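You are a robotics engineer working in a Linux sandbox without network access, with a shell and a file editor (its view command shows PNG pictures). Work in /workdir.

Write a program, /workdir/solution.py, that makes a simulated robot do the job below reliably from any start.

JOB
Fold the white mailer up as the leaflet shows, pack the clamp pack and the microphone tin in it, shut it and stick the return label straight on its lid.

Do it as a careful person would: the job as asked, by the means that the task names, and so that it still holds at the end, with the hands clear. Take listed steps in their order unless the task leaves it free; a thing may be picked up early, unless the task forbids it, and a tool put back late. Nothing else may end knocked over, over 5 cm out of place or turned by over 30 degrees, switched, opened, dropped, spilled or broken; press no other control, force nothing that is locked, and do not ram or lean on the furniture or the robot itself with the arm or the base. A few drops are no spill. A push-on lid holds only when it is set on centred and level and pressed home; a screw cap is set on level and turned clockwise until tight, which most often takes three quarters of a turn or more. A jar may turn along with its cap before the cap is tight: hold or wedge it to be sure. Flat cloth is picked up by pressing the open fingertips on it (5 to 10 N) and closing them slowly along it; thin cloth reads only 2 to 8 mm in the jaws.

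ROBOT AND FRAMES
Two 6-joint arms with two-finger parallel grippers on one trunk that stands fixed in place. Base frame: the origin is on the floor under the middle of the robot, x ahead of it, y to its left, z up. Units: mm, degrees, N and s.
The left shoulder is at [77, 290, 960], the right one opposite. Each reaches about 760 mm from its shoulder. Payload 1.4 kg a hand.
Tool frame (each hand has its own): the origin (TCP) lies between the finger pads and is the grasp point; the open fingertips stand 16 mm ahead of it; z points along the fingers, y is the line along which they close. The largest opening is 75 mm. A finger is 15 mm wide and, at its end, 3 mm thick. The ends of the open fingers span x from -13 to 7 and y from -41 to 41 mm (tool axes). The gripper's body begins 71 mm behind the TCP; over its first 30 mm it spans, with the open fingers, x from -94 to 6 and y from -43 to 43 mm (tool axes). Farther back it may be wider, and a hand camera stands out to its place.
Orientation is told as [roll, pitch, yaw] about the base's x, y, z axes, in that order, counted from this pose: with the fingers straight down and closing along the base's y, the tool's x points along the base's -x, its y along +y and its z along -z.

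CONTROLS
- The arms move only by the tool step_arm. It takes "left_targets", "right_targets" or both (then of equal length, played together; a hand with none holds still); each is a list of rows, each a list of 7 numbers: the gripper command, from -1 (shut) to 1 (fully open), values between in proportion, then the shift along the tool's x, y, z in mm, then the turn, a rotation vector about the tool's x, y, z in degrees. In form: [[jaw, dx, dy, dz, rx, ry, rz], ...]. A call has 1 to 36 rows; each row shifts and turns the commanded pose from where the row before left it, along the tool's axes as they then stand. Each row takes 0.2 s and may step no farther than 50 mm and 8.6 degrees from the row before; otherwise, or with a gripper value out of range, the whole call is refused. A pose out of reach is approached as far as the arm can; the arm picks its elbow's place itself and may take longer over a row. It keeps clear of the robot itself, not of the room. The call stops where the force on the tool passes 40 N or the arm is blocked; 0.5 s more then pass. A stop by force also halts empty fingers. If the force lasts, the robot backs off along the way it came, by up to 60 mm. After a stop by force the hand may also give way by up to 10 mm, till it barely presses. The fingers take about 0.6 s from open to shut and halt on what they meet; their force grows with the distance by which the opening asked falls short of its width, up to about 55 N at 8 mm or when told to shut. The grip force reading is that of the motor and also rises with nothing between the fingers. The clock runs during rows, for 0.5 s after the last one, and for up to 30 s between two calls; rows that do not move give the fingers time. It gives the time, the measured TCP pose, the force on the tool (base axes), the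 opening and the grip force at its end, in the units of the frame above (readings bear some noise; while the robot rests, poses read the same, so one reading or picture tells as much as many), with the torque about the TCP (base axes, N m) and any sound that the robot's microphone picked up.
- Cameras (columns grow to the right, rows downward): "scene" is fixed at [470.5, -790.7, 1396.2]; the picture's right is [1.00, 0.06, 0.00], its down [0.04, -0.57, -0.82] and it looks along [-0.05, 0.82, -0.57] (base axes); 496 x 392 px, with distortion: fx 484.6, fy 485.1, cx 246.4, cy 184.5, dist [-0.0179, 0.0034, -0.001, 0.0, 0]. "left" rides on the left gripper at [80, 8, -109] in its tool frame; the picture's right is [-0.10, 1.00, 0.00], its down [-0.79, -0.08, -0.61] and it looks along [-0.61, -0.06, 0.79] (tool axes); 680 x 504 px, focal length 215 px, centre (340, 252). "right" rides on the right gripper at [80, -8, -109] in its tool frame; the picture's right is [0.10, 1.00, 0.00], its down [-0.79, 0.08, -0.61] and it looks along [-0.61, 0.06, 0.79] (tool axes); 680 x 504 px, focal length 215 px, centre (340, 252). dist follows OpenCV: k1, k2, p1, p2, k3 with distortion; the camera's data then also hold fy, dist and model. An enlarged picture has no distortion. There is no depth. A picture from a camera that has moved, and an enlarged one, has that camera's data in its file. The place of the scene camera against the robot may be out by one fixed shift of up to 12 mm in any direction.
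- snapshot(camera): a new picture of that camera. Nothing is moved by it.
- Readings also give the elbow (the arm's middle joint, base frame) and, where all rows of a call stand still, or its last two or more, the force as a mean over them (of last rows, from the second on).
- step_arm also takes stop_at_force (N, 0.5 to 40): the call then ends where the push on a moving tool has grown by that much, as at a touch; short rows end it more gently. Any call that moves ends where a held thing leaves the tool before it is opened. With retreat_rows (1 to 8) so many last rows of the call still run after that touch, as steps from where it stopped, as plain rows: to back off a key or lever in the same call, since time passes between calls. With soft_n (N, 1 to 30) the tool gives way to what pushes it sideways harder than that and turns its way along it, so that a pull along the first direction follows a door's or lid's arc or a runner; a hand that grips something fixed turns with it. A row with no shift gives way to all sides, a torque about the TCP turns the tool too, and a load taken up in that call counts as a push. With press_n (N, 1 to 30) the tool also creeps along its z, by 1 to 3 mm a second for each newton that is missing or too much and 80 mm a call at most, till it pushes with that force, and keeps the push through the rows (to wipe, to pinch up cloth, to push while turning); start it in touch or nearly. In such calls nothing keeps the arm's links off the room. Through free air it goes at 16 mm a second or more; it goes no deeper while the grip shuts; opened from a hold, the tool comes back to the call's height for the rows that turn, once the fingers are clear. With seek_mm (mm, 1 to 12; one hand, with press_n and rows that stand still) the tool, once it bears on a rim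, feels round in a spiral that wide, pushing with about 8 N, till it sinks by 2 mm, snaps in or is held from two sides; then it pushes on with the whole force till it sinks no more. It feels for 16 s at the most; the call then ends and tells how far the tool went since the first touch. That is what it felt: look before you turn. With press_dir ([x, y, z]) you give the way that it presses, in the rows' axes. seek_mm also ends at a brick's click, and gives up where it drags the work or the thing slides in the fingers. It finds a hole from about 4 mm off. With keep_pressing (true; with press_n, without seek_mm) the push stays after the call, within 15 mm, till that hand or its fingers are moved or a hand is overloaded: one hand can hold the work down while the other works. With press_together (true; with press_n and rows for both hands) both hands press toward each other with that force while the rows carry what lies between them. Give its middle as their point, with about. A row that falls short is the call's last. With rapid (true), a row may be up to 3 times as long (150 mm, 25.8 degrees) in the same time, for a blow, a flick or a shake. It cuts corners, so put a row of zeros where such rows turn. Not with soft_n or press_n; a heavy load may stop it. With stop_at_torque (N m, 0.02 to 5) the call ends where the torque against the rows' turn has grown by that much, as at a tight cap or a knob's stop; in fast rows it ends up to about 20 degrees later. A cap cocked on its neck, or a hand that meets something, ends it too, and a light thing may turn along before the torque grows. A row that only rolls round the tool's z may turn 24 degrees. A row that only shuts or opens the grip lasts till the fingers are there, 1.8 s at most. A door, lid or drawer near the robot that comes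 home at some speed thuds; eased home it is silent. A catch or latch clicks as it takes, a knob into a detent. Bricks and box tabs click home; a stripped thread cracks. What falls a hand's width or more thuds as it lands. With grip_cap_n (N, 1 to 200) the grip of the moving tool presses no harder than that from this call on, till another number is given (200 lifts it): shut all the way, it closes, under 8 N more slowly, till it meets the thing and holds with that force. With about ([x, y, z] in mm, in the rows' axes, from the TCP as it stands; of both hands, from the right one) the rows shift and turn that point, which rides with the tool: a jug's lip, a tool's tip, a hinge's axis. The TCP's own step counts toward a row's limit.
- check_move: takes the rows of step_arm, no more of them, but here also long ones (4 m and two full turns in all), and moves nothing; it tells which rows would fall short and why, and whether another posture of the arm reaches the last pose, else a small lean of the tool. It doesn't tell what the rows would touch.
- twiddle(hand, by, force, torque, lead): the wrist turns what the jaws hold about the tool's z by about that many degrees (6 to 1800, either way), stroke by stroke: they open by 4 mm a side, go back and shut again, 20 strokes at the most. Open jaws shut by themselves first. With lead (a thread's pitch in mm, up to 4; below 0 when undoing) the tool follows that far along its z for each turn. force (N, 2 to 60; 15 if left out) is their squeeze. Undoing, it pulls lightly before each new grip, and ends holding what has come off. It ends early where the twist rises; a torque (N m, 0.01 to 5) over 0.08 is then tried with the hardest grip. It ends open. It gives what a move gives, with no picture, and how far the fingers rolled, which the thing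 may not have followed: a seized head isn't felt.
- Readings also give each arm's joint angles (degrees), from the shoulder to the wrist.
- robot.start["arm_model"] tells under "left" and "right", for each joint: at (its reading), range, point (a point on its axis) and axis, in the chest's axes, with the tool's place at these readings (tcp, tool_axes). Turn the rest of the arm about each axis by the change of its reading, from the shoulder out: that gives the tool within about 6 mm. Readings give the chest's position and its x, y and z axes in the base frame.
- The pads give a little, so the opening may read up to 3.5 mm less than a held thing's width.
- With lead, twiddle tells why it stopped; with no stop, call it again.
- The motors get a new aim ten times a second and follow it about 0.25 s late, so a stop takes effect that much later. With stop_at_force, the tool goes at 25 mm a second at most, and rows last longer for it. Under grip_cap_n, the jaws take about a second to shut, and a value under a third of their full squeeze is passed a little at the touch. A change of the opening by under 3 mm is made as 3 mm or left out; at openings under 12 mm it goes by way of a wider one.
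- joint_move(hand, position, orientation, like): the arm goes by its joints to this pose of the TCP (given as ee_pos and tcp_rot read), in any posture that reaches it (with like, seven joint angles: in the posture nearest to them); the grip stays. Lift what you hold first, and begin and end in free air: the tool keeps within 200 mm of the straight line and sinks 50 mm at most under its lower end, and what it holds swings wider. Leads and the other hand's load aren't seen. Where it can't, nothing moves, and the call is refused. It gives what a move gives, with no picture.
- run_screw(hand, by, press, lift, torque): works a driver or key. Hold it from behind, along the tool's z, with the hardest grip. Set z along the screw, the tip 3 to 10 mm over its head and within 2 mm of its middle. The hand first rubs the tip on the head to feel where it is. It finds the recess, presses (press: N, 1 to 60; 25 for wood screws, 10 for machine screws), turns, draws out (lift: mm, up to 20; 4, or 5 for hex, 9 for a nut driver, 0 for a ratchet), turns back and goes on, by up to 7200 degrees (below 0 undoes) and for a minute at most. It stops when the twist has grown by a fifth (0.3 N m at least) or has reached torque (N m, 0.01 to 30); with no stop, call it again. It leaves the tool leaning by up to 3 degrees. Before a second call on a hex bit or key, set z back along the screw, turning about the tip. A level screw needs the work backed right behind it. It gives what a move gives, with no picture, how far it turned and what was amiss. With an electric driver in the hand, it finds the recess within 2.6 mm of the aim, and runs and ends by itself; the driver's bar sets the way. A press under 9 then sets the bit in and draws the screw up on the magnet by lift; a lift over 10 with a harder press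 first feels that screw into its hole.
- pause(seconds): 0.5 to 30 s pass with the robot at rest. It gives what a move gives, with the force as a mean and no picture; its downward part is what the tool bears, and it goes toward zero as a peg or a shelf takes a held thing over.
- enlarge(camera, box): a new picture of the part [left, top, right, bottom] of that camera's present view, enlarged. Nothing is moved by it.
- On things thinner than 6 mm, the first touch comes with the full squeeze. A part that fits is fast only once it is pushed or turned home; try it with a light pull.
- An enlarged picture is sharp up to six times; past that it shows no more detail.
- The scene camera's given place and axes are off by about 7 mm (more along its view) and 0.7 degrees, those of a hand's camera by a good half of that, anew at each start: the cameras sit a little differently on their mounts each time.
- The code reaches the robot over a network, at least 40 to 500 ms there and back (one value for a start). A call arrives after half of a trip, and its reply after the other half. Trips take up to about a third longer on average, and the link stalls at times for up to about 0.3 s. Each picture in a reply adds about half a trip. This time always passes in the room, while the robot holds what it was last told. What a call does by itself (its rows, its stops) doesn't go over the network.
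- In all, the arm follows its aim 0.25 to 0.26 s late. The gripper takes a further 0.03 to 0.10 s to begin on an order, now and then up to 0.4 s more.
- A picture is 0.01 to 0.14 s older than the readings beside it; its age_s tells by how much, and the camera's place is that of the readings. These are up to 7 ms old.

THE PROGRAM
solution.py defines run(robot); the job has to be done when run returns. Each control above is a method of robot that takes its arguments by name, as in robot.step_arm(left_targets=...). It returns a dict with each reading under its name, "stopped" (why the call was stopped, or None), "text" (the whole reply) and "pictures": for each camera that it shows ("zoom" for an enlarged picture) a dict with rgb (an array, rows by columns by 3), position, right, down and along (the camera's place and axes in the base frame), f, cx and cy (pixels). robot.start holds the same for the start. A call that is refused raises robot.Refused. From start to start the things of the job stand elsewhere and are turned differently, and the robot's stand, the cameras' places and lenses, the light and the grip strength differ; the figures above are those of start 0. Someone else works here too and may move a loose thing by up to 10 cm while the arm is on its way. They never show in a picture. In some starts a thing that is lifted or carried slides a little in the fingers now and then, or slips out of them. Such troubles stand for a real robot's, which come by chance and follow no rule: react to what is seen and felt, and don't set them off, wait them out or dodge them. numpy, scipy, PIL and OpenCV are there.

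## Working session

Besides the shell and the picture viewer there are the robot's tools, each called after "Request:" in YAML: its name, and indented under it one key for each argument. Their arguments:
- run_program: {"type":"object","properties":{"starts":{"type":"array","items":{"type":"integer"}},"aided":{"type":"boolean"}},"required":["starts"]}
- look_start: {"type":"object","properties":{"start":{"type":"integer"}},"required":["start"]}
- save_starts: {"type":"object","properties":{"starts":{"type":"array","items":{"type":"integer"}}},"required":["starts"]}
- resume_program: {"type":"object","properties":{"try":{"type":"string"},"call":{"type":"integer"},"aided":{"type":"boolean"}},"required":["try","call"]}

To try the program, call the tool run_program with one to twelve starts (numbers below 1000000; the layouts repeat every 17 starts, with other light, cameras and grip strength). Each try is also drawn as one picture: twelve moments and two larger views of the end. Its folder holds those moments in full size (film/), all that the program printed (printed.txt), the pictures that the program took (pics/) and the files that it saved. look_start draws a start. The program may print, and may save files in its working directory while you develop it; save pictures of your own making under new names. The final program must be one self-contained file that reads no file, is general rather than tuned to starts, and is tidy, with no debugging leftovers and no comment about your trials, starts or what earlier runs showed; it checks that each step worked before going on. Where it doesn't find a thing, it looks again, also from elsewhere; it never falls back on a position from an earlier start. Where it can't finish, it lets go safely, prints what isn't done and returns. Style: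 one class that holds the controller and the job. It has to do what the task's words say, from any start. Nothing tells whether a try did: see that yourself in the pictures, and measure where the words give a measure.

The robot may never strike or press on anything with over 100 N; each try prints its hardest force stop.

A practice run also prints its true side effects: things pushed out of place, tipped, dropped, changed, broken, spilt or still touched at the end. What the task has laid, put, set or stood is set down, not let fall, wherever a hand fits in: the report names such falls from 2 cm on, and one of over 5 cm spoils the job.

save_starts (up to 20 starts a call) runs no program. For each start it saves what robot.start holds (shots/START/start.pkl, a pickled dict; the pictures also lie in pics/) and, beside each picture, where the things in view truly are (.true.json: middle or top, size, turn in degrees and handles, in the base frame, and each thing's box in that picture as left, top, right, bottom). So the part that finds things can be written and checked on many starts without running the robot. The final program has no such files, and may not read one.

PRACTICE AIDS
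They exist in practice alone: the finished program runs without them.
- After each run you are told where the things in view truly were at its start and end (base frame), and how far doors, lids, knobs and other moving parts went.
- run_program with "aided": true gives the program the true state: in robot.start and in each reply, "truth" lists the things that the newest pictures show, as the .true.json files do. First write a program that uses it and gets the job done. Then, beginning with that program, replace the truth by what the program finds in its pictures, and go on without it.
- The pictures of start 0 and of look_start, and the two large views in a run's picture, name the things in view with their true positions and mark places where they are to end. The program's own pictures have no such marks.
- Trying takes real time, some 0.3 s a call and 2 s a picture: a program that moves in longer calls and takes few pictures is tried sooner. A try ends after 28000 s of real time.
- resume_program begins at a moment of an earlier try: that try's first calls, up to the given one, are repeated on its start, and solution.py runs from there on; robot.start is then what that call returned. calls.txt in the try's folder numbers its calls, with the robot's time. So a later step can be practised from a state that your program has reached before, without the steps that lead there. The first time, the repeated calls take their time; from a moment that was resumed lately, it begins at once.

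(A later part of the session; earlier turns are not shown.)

Request:
resume_program:
  try: "057_start0"
  call: 74
  aided: true

```text
start 0: the program ran to its end; ended at 241 s after 48 calls; force stops 0; side effects: ml box right back ear is still touched; ml box left inner is still touched; picture: runs/060_start0/film.png
truly, at the start (base frame, mm): white mailer middle [432.0, -7.0, 741.0], turned -121.0 degrees; clamp pack middle [454.0, 276.0, 752.0], turned -25.0 degrees; white mailer inside top [435.0, -9.0, 743.0], turned -121.0 degrees; microphone tin middle [500.0, 360.0, 752.0], turned -29.0 degrees; return label middle [460.0, -315.0, 815.0], turned -101.0 degrees; white mailer left front ear middle [417.0, 122.0, 741.0], turned to -0.0 degrees (shut 90.0, open 0.0); white mailer front wall middle [364.0, 35.0, 741.0], turned to 0.0 degrees (shut 90.0, open 0.0); white mailer right front ear middle [312.0, -54.0, 741.0], turned to -0.0 degrees (shut 90.0, open 0.0); white mailer right wall top middle [358.0, -130.0, 741.0], turned to -0.0 degrees (shut 90.0, open 0.0); white mailer right inner wall middle [342.0, -156.0, 741.0], turned to -0.0 degrees (shut 90.0, open 0.0); white mailer left outer wall middle [490.0, 89.0, 741.0], turned to -0.0 degrees (shut 90.0, open 0.0); white mailer right outer wall middle [374.0, -103.0, 741.0], turned to -0.0 degrees (shut 90.0, open 0.0); white mailer left wall top middle [506.0, 117.0, 741.0], turned to -0.0 degrees (shut 90.0, open 0.0); white mailer left inner wall middle [522.0, 143.0, 741.0], turned to -0.0 degrees (shut 90.0, open 0.0); white mailer right back ear middle [446.0, -135.0, 741.0], turned to 0.0 degrees (shut 90.0, open 0.0); loan tray middle [477.0, 318.0, 744.0], turned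 -29.0 degrees
truly, at the end (base frame, mm): white mailer middle [395.0, -10.0, 745.0], turned -89.0 degrees; clamp pack middle [454.0, 276.0, 752.0], turned -25.0 degrees; white mailer inside top [399.0, -10.0, 746.0], turned -89.0 degrees; microphone tin middle [500.0, 360.0, 752.0], turned -29.0 degrees; return label middle [460.0, -315.0, 815.0], turned -101.0 degrees; white mailer left front ear middle [365.0, 69.0, 772.0], turned to 89.4 degrees (shut 90.0, open 0.0); white mailer right back ear middle [424.0, -92.0, 771.0], turned to 85.4 degrees (shut 90.0, open 0.0); white mailer left inner wall middle [394.0, 57.0, 781.0], turned to 92.4 degrees (shut 90.0, open 0.0); white mailer left outer wall middle [394.0, 73.0, 776.0], turned to 88.3 degrees (shut 90.0, open 0.0); white mailer left wall top middle [393.0, 70.0, 805.0], turned to 67.1 degrees (shut 90.0, open 0.0); white mailer right outer wall middle [396.0, -122.0, 743.0], turned to 1.7 degrees (shut 90.0, open 0.0); white mailer left back ear middle [422.0, 69.0, 774.0], turned to 89.4 degrees (shut 90.0, open 0.0); white mailer right wall top middle [397.0, -154.0, 743.0], turned to 0.0 degrees (shut 90.0, open 0.0); white mailer right front ear middle [329.0, -108.0, 768.0], turned to -43.1 degrees (shut 90.0, open 0.0); white mailer right lid wing middle [442.0, -105.0, 851.0], turned to 0.4 degrees (shut 90.0, open 0.0); white mailer front wall middle [344.0, -11.0, 772.0], turned to 91.4 degrees (shut 90.0, open 0.0)
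truly, parts that move: white mailer left front ear turns from 90 (shut) to 0 (open) degrees: -0 at the start, -43.3 to 172 on the way, 89.4 at the end; white mailer front wall turns from 90 (shut) to 0 (open) degrees: 0 at the start, 0 to 94.7 on the way, 91.4 at the end; white mailer right front ear turns from 90 (shut) to 0 (open) degrees: -0 at the start, -43.3 to -0 on the way, -43.1 at the end; white mailer right wall top turns from 90 (shut) to 0 (open) degrees: -0 at the start, -0 to -0 on the way, 0 at the end; white mailer right inner wall turns from 90 (shut) to 0 (open) degrees: -0 at the start, -0 to -0 on the way, 0 at the end; white mailer left outer wall turns from 90 (shut) to 0 (open) degrees: -0 at the start, -0 to 90.5 on the way, 88.3 at the end; white mailer right outer wall turns from 90 (shut) to 0 (open) degrees: -0 at the start, -0 to 11.3 on the way, 1.7 at the end; white mailer left wall top turns from 90 (shut) to 0 (open) degrees: -0 at the start, -0 to 67.3 on the way, 67.1 at the end
3,3,-1) r(-0,0,1) F(2,-0,3) w2 F=90 B=62 LFe=94 RFe=-43 RBe=91 Lo=1 Ro=1 Lt=1 |box 4,-4,2 y0 t0
101 rest R(60.0,-95.4,33.3) d(-1,2,-1) r(1,1,0) F(-3,-0,0) w35 F=90 B=26 LFe=94 RFe=-43 RBe=49 Lo=1 Ro=1 Lt=1 |box 3,-4,2 y0 t0
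103 gripped R(60.8,-92.9,34.7) d(-1,-1,-3) r(0,1,0) F(1,1,0) w2 F=90 B=26 LFe=94 RBe=60 Lo=1 Ro=1 Lt=1 |box -0,1,2 y0 t0
104 swung R(48.0,-83.9,36.8) d(-1,-1,-2) r(-1,-0,-1) F(3,1,4) w2 F=90 B=45 LFe=94 RFe=-43 RBe=79 Lo=1 Ro=1 Lt=1 |box -0,1,2 y0 t0
109 sweep 60 1.5N lag -2 L(46.2,100.2,38.5) d(3,2,2) r(1,-1,1) F(3,2,-1) w0 B=45 LFe=94 LBe=42 RBe=83 Ro=3 Lt=1 Li=1 Lw=1 |box -5,-3,6 y3 t3
110 sweep 120 1.1N lag -1 L(44.2,67.2,37.7) d(1,-1,6) r(-0,-1,-0) F(1,1,-1) w0 B=45 LFe=94 LBe=116 RBe=79 Ro=1 Lt=1 Lw=1 |box -1,-1,1 y0 t0
111 sweep 160 0.7N lag 2 L(54.0,51.6,29.2) d(4,-4,3) r(-1,-1,-1) F(-3,2,2) w0 B=45 LFe=94 LBe=154 RBe=79 Ro=1 Lt=1 Lw=1 |box -1,-1,1 y0 t0
112 sweep 180 1.9N lag 1 L(63.8,49.0,23.5) d(2,-5,1) r(-1,-0,-1) F(-5,3,3) w0 B=45 LFe=94 LBe=172 RBe=79 Ro=1 Lt=1 Lw=1 |box 1,-1,1 y-1 t0
113 rest L(18.9,78.4,87.0) d(-1,3,1) r(0,0,-0) F(3,-2,-3) w0 B=45 LFe=94 RFe=-43 LBe=92 RBe=79 Ro=1 Lt=1 |box 1,-1,1 y-1 t0
114 swung R(26.8,-83.7,27.9) d(-0,-1,-4) r(-0,-0,0) F(-2,-1,8) w2 B=84 LFe=94 RFe=-43 LBe=91 RBe=80 Lw=1 |box 2,1,2 y0 t0
116 under L(-17.8,182.2,26.4) d(-2,-0,-2) r(0,1,0) F(0,1,2) w0 R(25.1,-89.8,26.1) d(-1,0,-3) r(1,1,-0) F(-1,-1,9) w2 F=92 B=85 RFe=-43 RBe=78 Ro=11 Lt=1 Li=1 |box 0,0,18 y0 t11
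117 down L(-23.4,180.3,25.2) d(-3,-1,-1) r(-0,1,0) F(0,2,2) w0 R(23.6,-85.0,26.9) d(-1,-1,-3) r(-1,0,1) F(-1,-3,7) w2 F=92 B=84 RFe=-43 RBe=79 Lo=14 Ro=1 Lt=7 Li=6 |box 0,0,2 y0 t0
118 a L(-22.9,75.2,97.5) d(3,2,1) r(0,-0,1) F(0,1,1) w9 LFe=94 RFe=-43 LBe=91 RBe=81 Lo=90 Ro=1 Lt=8 Li=7 Lw=1 |box -4,-2,2 y2 t0
120 b L(-22.7,60.4,63.2) d(3,6,-6) r(1,0,1) F(-2,6,2) w75 LFe=94 RFe=-43 LBe=91 RBe=85 Lo=90 Ro=1 Lt=31 Li=18 Lw=-2 |box -4,-4,1 y5 t0
121 c L(-24.8,52.1,38.9) d(5,8,1) r(1,-1,1) F(-1,4,3) w58 F=92 LFe=94 RFe=-43 LBe=91 RBe=86 Lo=90 Ro=1 Lt=66 Li=38 |box -5,-6,1 y6 t0
   ! 122 stopped in row 8 (left hand): the held thing left the tool; the commanded pose is now the measured one
122 ABORT L(-17.3,68.6,26.6) d(0,0,0) r(0,0,0) F(-0,-1,0) w27 R(29.3,-88.2,28.4) d(0,0,0) r(0,0,0) F(0,1,0) w2 F=91 LFe=89 RFe=-43 LBe=89 RBe=85 Lo=88 Ro=2 Lt=67 Li=93 |box 4,-6,5 y3 t2
ERR stopped in row 8 (left hand): the held thing left the tool; the commanded pose is now the measured one ['experiment:772', 'roll_side:658', 'go:203', 'move:693']
```

```bash
cd /workdir; wc -l dev/*.py; cat dev/core.py
```

```text
    76 dev/base.py
    17 dev/common.py
   391 dev/core.py
    95 dev/devtools.py
    15 dev/e1.py
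    21 dev/e10.py
    33 dev/e11.py
    36 dev/e12.py
    19 dev/e13.py
    11 dev/e14.py
    23 dev/e15.py
     7 dev/e16.py
    22 dev/e17.py
    10 dev/e18.py
    36 dev/e19.py
    27 dev/e2.py
    11 dev/e20.py
    17 dev/e21.py
    26 dev/e22.py
     4 dev/e23.py
     7 dev/e24.py
    12 dev/e25.py
    12 dev/e26.py
    11 dev/e27.py
     5 dev/e28.py
     6 dev/e29.py
    29 dev/e3.py
     6 dev/e30.py
    20 dev/e31.py
     9 dev/e32.py
    17 dev/e33.py
    12 dev/e34.py
     4 dev/e35.py
    12 dev/e4.py
    20 dev/e5.py
    33 dev/e6.py
    17 dev/e7.py
    20 dev/e8.py
    20 dev/e9.py
    68 dev/flat.py
   272 dev/fold.py
   256 dev/fold_q.py
   228 dev/fold_w.py
    44 dev/kin.py
   125 dev/plan.py
  2162 total
import numpy as np
import cv2
from scipy.optimize import least_squares
from scipy.spatial.transform import Rotation

HANDS = ('left', 'right')
SIDE = {'left': 1, 'right': -1}
JOINTS = [0, 1, 3, 4, 5, 6]
DOWN = np.diag([-1.0, 1.0, -1.0])
TIP = np.array([1.0, 0.0, 16.0])
STIFFNESS = np.array([80.0, 80.0, 80.0, 10.0, 10.0, 10.0])
TABLE = 740.0
CARD = 3.0
OPEN = 75.0
HALF_OUTLINE = [(260.3, 0), (260.3, 46), (258.8, 53.5), (254, 61.2), (246.5, 66.1), (239, 67.6), (210, 67.6), (209.5, 73.1),
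                (202.5, 73.2), (185.5, 120.4), (154.2, 120.4), (141.4, 112.6), (130.8, 104.6), (122.1, 96.1), (116, 87.3),
                (113, 80.2), (107, 81.3), (105.6, 102.7), (91.3, 127.6), (59.2, 127.7), (55, 123.6), (53.3, 123.6), (53.3, 141.4),
                (49.1, 141.8), (45.9, 202.5), (10.3, 202.5), (7.8, 205.6), (-7.8, 205.6), (-10.3, 202.5), (-45.9, 202.5),
                (-49.1, 141.8), (-53.3, 141.4), (-53.3, 123.6), (-55, 123.6), (-59.2, 127.7), (-91.3, 127.6), (-105.6, 102.7),
                (-107, 81.3), (-109, 80.8), (-109, 11), (-103.4, 9.4), (-99.4, 5.4), (-98, 0)]
OUTLINE = np.array(HALF_OUTLINE + [(u, -v) for u, v in HALF_OUTLINE[-2:0:-1]])

UP = np.array([0.0, 0.0, 1.0])

# The panels of the blank, lying flat: u runs from the front wall to the lid and v to the left.
# name: (the panel that it hangs on, a point of its crease, the way it extends from there, its outline)
PANELS = {
    'base': (None, (0, 0), (0, 0), [(51.4, 83.3), (-51.4, 83.3), (-51.4, -83.3), (51.4, -83.3)]),
    'front': ('base', (-51.4, 0), (-1, 0), [(-51.4, 80.8), (-109, 80.8), (-109, -80.8), (-51.4, -80.8)]),
    'back': ('base', (51.4, 0), (1, 0), [(108.6, 80.8), (51.4, 80.8), (51.4, -80.8), (108.6, -80.8)]),
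    'lid': ('back', (108.6, 0), (1, 0), [(208.5, 73.1), (108.6, 73.1), (108.6, -73.1), (208.5, -73.1)]),
    'flap': ('lid', (208.5, 0), (1, 0), [(260.3, 46), (254, 61.2), (239, 67.6), (208.5, 67.6), (208.5, -67.6), (239, -67.6),
                                         (254, -61.2), (260.3, -46)])}
for hand, side in SIDE.items():
    for name, parent, crease, outline in (
            ('front ear', 'front', 80, [(-55, 80), (-55, 124), (-59.2, 127.7), (-91.3, 127.6), (-105.6, 102.7), (-107, 80)]),
            ('back ear', 'back', 80, [(107, 80), (105.6, 102.7), (91.3, 127.6), (59.2, 127.7), (55, 124), (55, 80)]),
            ('outer', 'base', 83.3, [(53.3, 83.3), (53.3, 140.3), (-53.3, 140.3), (-53.3, 83.3)]),
            ('top', hand + ' outer', 140.3, [(49.1, 140.3), (49.1, 147.1), (-49.1, 147.1), (-49.1, 140.3)]),
            ('inner', hand + ' top', 147.1, [(49, 147.1), (45.9, 202.5), (-45.9, 202.5), (-49, 147.1)]),
            ('wing', 'lid', 71.7, [(203, 71.7), (185.5, 120.4), (154.2, 120.4), (130.8, 104.6), (116, 87.3), (110, 71.7)])):
        PANELS[hand + ' ' + name] = (parent, (0, side * crease), (0, side), [(u, side * v) for u, v in outline][::side])


def turn(x=0.0, y=0.0, z=0.0):
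    """The rotation matrix of a rotation vector in degrees."""
    return Rotation.from_rotvec([x, y, z], degrees=True).as_matrix()


def turn_of(R):
    """The rotation vector, in degrees, of a rotation matrix."""
    return Rotation.from_matrix(R).as_rotvec(degrees=True)


def unit(v):
    return np.asarray(v, float) / np.linalg.norm(v)


class MailerJob:
    def __init__(self, robot):
        self.robot = robot
        self.state = robot.start
        self.arm = {h: self.read_arm(h) for h in HANDS}
        self.offset = {h: np.zeros(6) for h in HANDS}
        self.command = {h: self.reading(h) for h in HANDS}
        self.goal = {h: self.full(self.tip(h)) for h in HANDS}
        self.jaw = {h: self.state[h + '_grip_width'] for h in HANDS}
        self.mount = {}
        for h in HANDS:
            p, R = self.reading(h)
            cp, cR = self.given_camera(self.state['pictures'][h])
            self.mount[h] = (R.T @ (cp - p), R.T @ cR)
        self.box_p, self.box_R = np.zeros(3), np.eye(3)

    # ---------------------------------------------------------------- kinematics

    def read_arm(self, hand):
        model = self.state['arm_model'][hand]
        chest = np.array(self.state['chest position'])
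        axis = np.array([unit(a) for a in np.array(model['axis'])[JOINTS]])
        low, high = np.array(model['range'])[JOINTS].T
        return dict(at=np.array(model['at'])[JOINTS], low=low, high=high, axis=axis,
                    point=np.array(model['point'])[JOINTS] + chest,
                    cross=np.array([np.cross(np.eye(3), a) for a in axis]), tcp=np.array(model['tcp']) + chest,
                    tool=Rotation.from_matrix(np.array(model['tool_axes']).T).as_matrix())

    def chain(self, hand, q):
        """The TCP's pose and the joints' points and axes at these joint angles."""
        arm = self.arm[hand]
        R, t = np.eye(3), np.zeros(3)
        points, axes = [], []
        for K, a, p, d in zip(arm['cross'], arm['axis'], arm['point'], np.radians(q - arm['at'])):
            points.append(R @ p + t)
            axes.append(R @ a)
            M = np.eye(3) + np.sin(d) * K + (1 - np.cos(d)) * K @ K
            t = t + R @ (p - M @ p)
            R = R @ M
        return R @ arm['tcp'] + t, R @ arm['tool'], np.array(points), np.array(axes)

    def solve(self, hand, p, R, q):
        """Joint angles near q for a TCP pose, and by how many mm the pose is missed."""
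        arm = self.arm[hand]
        for _ in range(60):
            pq, Rq, points, axes = self.chain(hand, q)
            e = np.r_[p - pq, 150 * np.radians(turn_of(R @ Rq.T))]
            miss = np.linalg.norm(e)
            if miss < 0.05:
                break
            J = np.hstack([np.cross(axes, pq - points), 150 * axes]).T
            dq = np.degrees(J.T @ np.linalg.solve(J @ J.T + (20 + miss) * np.eye(6), e))
            new = np.clip(q + dq * min(1, 25 / np.abs(dq).max()), arm['low'], arm['high'])
            if np.abs(new - q).max() < 0.005:
                break
            q = new
        return q, miss

    def margin(self, hand, q):
        return min((q - self.arm[hand]['low']).min(), (self.arm[hand]['high'] - q).min())

    def joints(self, hand):
        return np.array(self.state[hand + '_joint angles'])[JOINTS]

    def reading(self, hand):
        R = Rotation.from_euler('xyz', self.state[hand + '_tcp_rot'], degrees=True).as_matrix() @ DOWN
        return np.array(self.state[hand + '_ee_pos']), R

    def corrected(self, hand, p, R, q, offset):
        """The true TCP pose that belongs to a pose and joint angles as they are read."""
        p0, R0 = self.chain(hand, q)[:2]
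        p1, R1 = self.chain(hand, q + offset)[:2]
        return p + p1 - p0, R1 @ R0.T @ R

    def tip(self, hand):
        """The true pose of the point between the fingertips."""
        p, R = self.corrected(hand, *self.reading(hand), self.joints(hand), self.offset[hand])
        return p + R @ TIP, R

    # ---------------------------------------------------------------- motion

    def track(self, hand, poses, step, swing):
        """The TCP commands, row by row, that take the fingertips through these true poses, or None.

        A pose is a place and an orientation; the force and torque that the tips are to exert and the opening may follow.
        """
        p0, R0, W0 = self.goal[hand]
        jaw0 = self.jaw[hand]
        q = self.joints(hand) + self.offset[hand]
        out = []
        for pose in poses:
            p1, R1, W1 = self.full(pose)
            jaw1 = pose[3] if len(pose) > 3 else jaw0
            w = turn_of(R0.T @ R1)
            rows = np.linalg.norm(w) / swing + np.linalg.norm(W1 - W0) / 5
            n = max(1, int(np.ceil(max(rows, np.linalg.norm(p1 - p0) / step))))
            for s in np.arange(1, n + 1) / n:
                p, R, W = p0 + s * (p1 - p0), R0 @ turn(*(s * w)), W0 + s * (W1 - W0)
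                q, miss = self.solve(hand, p - R @ TIP, R, q)
                points, axes = self.chain(hand, q)[2:]
                torques = np.cross(axes, (p - points) / 1000) @ W[:3] + axes @ W[3:]
                aim = q - self.offset[hand] + np.degrees(torques / STIFFNESS)
                if miss > 1.0 or self.margin(hand, aim) < 1.0:
                    return None
                out.append((*self.chain(hand, aim)[:2], jaw0 + s * (jaw1 - jaw0)))
            p0, R0, W0, jaw0 = p1, R1, W1, jaw1
        return out

    @staticmethod
    def full(pose):
        load = pose[2] if len(pose) > 2 else []
        return np.array(pose[0], float), pose[1], np.r_[load, np.zeros(6 - len(load))]

    def move(self, left=None, right=None, jaw=None, step=30.0, swing=7.0, rest=0, **options):
        """Take the fingertips of one hand or both through lists of true poses."""
        paths = {h: poses for h, poses in zip(HANDS, (left, right)) if poses is not None}
        self.jaw.update(jaw or {})
        tracks = {h: self.track(h, poses, step, swing) for h, poses in paths.items()}
        if any(t is None for t in tracks.values()):
            raise RuntimeError('a pose is out of reach')
        n = max(len(t) for t in tracks.values()) + rest
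        rows, jaws = {h: [] for h in tracks}, dict(self.jaw)
        for k in range(n):
            aims = {h: t[min(k, len(t) - 1)] if t else (*self.command[h], jaws[h]) for h, t in tracks.items()}
            steps = {h: (p - self.command[h][0], turn_of(self.command[h][1].T @ R)) for h, (p, R, _) in aims.items()}
            parts = 1 + int(max(max(np.linalg.norm(d) / 48, np.linalg.norm(w) / 8.5) for d, w in steps.values()))
            for h, (d, w) in steps.items():
                for i in range(parts):
                    R = self.command[h][1] @ turn(*(w * i / parts))
                    row = np.r_[np.clip(aims[h][2] / 37.5 - 1, -1, 1), R.T @ d / parts, w / parts]
                    rows[h].append([round(float(x), 5) for x in row])
                self.command[h], self.jaw[h] = aims[h][:2], aims[h][2]
        for h, path in paths.items():
            if path:
                self.goal[h] = self.full(path[-1])
        for k in range(0, max(map(len, rows.values())), 36):
            self.state = self.robot.step_arm(**{h + '_targets': r[k:k + 36] for h, r in rows.items()}, **options)
            if self.state['stopped'] or 'out of reach' in self.state['text']:
                for h in HANDS if self.state['stopped'] else rows:
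                    self.command[h], self.goal[h] = self.reading(h), self.full(self.tip(h))
                return self.state['stopped'] or 'out of reach'
        return None

    def go(self, hand, *poses, jaw=None, **options):
        return self.move(**{hand: list(poses)}, jaw=None if jaw is None else {hand: jaw}, **options)

    def settle(self, hand, p, R, within=1.0, tries=3):
        """Bring the fingertips to a pose in free air, making up for the joints' friction."""
        for _ in range(tries):
            error = p - self.tip(hand)[0]
            if np.linalg.norm(error) < within:
                break
            self.go(hand, (self.goal[hand][0] + error, R), rest=1)

    def touch(self, hand, p, R, load):
        """The end of a path that comes gently onto a surface at p and then leans on it with this load."""
        load = self.full((p, R, load))[2]
        way = unit(load[:3])
        return ([(p - d * way, R) for d in (14, 9, 6, 4, 2, 0)] + [(p, R, load * f / np.linalg.norm(load[:3])) for f in (1, 2, 3, 3)]
                + [(p, R, load)])

    def force(self, hand):
        return np.array(self.state[hand + '_ft_force'])

    def at(self, u, v, z):
        """The place in the room of a point in the mailer's frame, z above the table."""
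        return self.box_p + self.box_R @ np.array([u, v, z], float)

    def local(self, p):
        return self.box_R.T @ (p - self.box_p)

    # ---------------------------------------------------------------- cameras

    @staticmethod
    def given_camera(picture):
        axes = np.c_[picture['right'], picture['down'], picture['along']]
        return np.array(picture['position']), Rotation.from_matrix(axes).as_matrix()

    def camera(self, hand):
        p, R = self.tip(hand)
        return p + R @ (self.mount[hand][0] - TIP), R @ self.mount[hand][1]

    def look(self, camera, box=None):
        """A new picture, with the camera's pose as well as it is known."""
        if box is None:
            reply = self.robot.snapshot(camera=camera)
        else:
            reply = self.robot.enlarge(camera=camera, box=[int(round(b)) for b in box])
        picture = dict(next(iter(reply['pictures'].values())))
        picture['p'], picture['R'] = self.given_camera(picture)
        if camera != 'scene':
            picture['p'], picture['R'] = self.camera(camera)
        self.on_look(camera, picture, reply)
        return picture

    @staticmethod
    def project(picture, points):
        X = (np.asarray(points, float) - picture['p']) @ picture['R']
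        return np.array([picture['cx'], picture['cy']]) + picture['f'] * X[..., :2] / np.maximum(X[..., 2:], 1.0)

    @staticmethod
    def sample(image, uv):
        uv = (uv - 0.5).astype(np.float32)
        return cv2.remap(image, uv[..., 0], uv[..., 1], cv2.INTER_LINEAR, borderMode=cv2.BORDER_CONSTANT,
                         borderValue=(np.nan,) * 4)

    @staticmethod
    def rim_points(outline, step=6.0):
        """Points along a closed outline, with their outward normals."""
        points, normals = [], []
        for a, b in zip(outline, np.roll(outline, -1, 0)):
            length = np.linalg.norm(b - a)
            if length >= 7:
                t = (b - a) / length
                n = max(1, int((length - 4) / step))
                for s in (np.arange(n) + 0.5) / n * (length - 4) + 2:
                    points.append(a + t * s)
                    normals.append([t[1], -t[0]])
        return np.array(points), np.array(normals)

    def fit_blank(self, picture, reaches=(30, 20, 12, 6, 4, 3, 3)):
        """The pose of the flat blank in the camera's axes, from its outline, and the number of points that fit."""
        R, t = picture['R'].T @ self.box_R, picture['R'].T @ (self.box_p - picture['p'])
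        rgb = cv2.GaussianBlur(picture['rgb'].astype(np.float32), (0, 0), 0.7)
        rim, normal = self.rim_points(OUTLINE)
        outward = np.c_[normal, np.zeros(len(rim))]
        f, centre = picture['f'], np.array([picture['cx'], picture['cy']])

        def pixel(X):
            return centre + f * X[:, :2] / np.maximum(X[:, 2:], 1.0)

        for reach in reaches:
            facing = (((-R.T @ t)[:2] - rim) * normal).sum(1) > 0
            P = np.c_[rim, np.where(facing, 0.0, CARD)]
            X = P @ R.T + t
            uv = pixel(X)
            n = (pixel(X + np.cross([0, 0, 1], outward) @ R.T) - uv) @ np.array([[0, -1], [1, 0]])
            n *= (np.sign(((pixel(X + outward @ R.T) - uv) * n).sum(1)) / (np.linalg.norm(n, axis=1) + 1e-9))[:, None]
            s = np.arange(-reach - 3, reach + 3.01, 0.5)
            strip = self.sample(rgb, uv[:, None] + s[None, :, None] * n[:, None])
            red, blue = strip[..., 0], strip[..., 2]
            fall = np.nan_to_num(blue[:, 4:-8] - blue[:, 8:-4])
            inside, outside = blue[:, :-12], blue[:, 12:]
            valid = (outside < 0.5 * inside) & (outside < 0.62 * red[:, 12:]) & (inside > 0.55 * red[:, :-12]) & (inside > 50)
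            k = (fall * valid * np.exp(-0.5 * (s[6:-6] / reach) ** 2)).argmax(1)
            i = np.arange(len(k))
            good = (fall[i, k] * valid[i, k] > 15) & (X[:, 2] > 20) & (k > 0) & (k < fall.shape[1] - 1)
            if good.sum() < 20:
                return R, t, 0
            k = np.clip(k, 1, fall.shape[1] - 2)
            a, b, c = fall[i, k - 1], fall[i, k], fall[i, k + 1]
            shift = s[6:-6][k] + 0.5 * np.clip(0.5 * (a - c) / np.minimum(a - 2 * b + c, -1e-3), -1, 1)
            seen, n, P = (uv + n * shift[:, None])[good], n[good], P[good]
            for _ in range(6):
                X = P @ R.T + t
                r = ((seen - pixel(X)) * n).sum(1)
                g = f * np.c_[n / X[:, 2:], -(n * X[:, :2]).sum(1) / X[:, 2] ** 2]
                J = np.c_[np.cross(X, g), g]
                w = 1 / (1 + (r / max(0.5, reach / 6)) ** 2)
                dx = np.linalg.solve(J.T @ (J * w[:, None]) + np.diag([1e3] * 3 + [1e-2] * 3), J.T @ (w * r))
                M = Rotation.from_rotvec(dx[:3]).as_matrix()
                R, t = M @ R, M @ t + dx[3:]
        return R, t, int((np.abs(r) < 1).sum())

    # ---------------------------------------------------------------- calibration

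    def stance(self, hand, p, lean=0.0, side=0.0, roll=0.0):
        """An orientation whose fingers lean away from the shoulder by `lean` and point to the left by `side`."""
        away = p - self.arm[hand]['point'][0]
        return turn(z=np.degrees(np.arctan2(away[1], away[0]))) @ turn(side, -lean) @ turn(z=roll) @ DOWN

    def park(self, hand):
        return np.array([250.0, 330.0 * SIDE[hand], 985.0]), DOWN

    def calibrate(self):
        """Find the joints' offsets, the hand cameras' places and the blank's pose from views of the blank."""
        views = []
        for h in HANDS:
            s = SIDE[h]
            for u, v, z, lean, side, roll in ((-20, 90, 130, 5, 0, 20), (10, 20, 120, 25, -15, -70), (0, 40, 90, 15, 20, -85),
                                              (0, 90, 100, 0, 0, 0), (30, 30, 130, 30, 0, 10), (30, 20, 90, 20, -15, 75),
                                              (20, 70, 110, 10, 15, 85), (0, 20, 80, 15, 0, 30)):
                p = self.box_p + [u, s * v, z]
                for more in (0, 8, 16):
                    R = self.stance(h, p, lean + more, s * side, s * roll)
                    if self.track(h, [(p, R)], 30, 7):
                        break
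                else:
                    continue
                self.go(h, (p, R), jaw=0, rest=1)
                R_seen, t_seen, n = self.fit_blank(self.look(h))
                if n > 60:
                    views.append((h, *self.reading(h), self.joints(h), R_seen, t_seen))
            self.go(h, self.park(h), step=40)
        mount, box_p, box_R = dict(self.mount), self.box_p, self.box_R

        def apply(x):
            for h, y in zip(HANDS, (x[:12], x[12:24])):
                self.offset[h] = y[:6] + [0, 0, 0.7, -1.6, 0, 0]
                self.mount[h] = (mount[h][0] + y[6:9], turn(*y[9:]) @ mount[h][1])
            self.box_p, self.box_R = box_p + [x[24], x[25], 0], turn(z=x[26]) @ box_R

        def errors(x):
            apply(x)
            out = [x * np.r_[np.tile([1.5] * 3 + [0.6] * 3 + [0.2] * 3 + [1.5] * 3, 2), 0.02, 0.02, 0.05]]
            for h, p, R, q, R_seen, t_seen in views:
                p, R = self.corrected(h, p, R, q, self.offset[h])
                cp, cR = p + R @ self.mount[h][0], R @ self.mount[h][1]
                M = self.box_R @ R_seen.T @ cR.T
                out.append(np.r_[self.box_p + M @ (p - cp - cR @ t_seen) - p, 3 * turn_of(M)])
            return np.concatenate(out)

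        fit = least_squares(errors, np.zeros(27), loss='soft_l1', f_scale=2.0)
        apply(fit.x)
        print('calibrated on %d views to %.1f mm' % (len(views), np.std(fit.fun[27:])), fit.x)

    def facing(self, fingers, camera):
        """The orientation with the fingers along one direction and the camera toward another (mailer's axes)."""
        z = unit(fingers)
        x = unit(camera - (camera @ z) * z)
        return self.box_R @ np.c_[x, np.cross(z, x), z]

    def refit_blank(self, picture):
        R, t, n = self.fit_blank(picture)
        if n < 50:
            return False
        R, p = picture['R'] @ R, picture['p'] + picture['R'] @ t
        self.box_p, self.box_R = np.r_[p[:2], TABLE], turn(z=np.degrees(np.arctan2(R[1, 0], R[0, 0])))
        return True

    def leaning(self, toward, lean, roll):
        """The hand leans toward a bearing in the mailer's frame; with no roll its camera is on top."""
        return self.box_R @ turn(z=toward) @ turn(y=lean) @ turn(z=roll) @ DOWN
```

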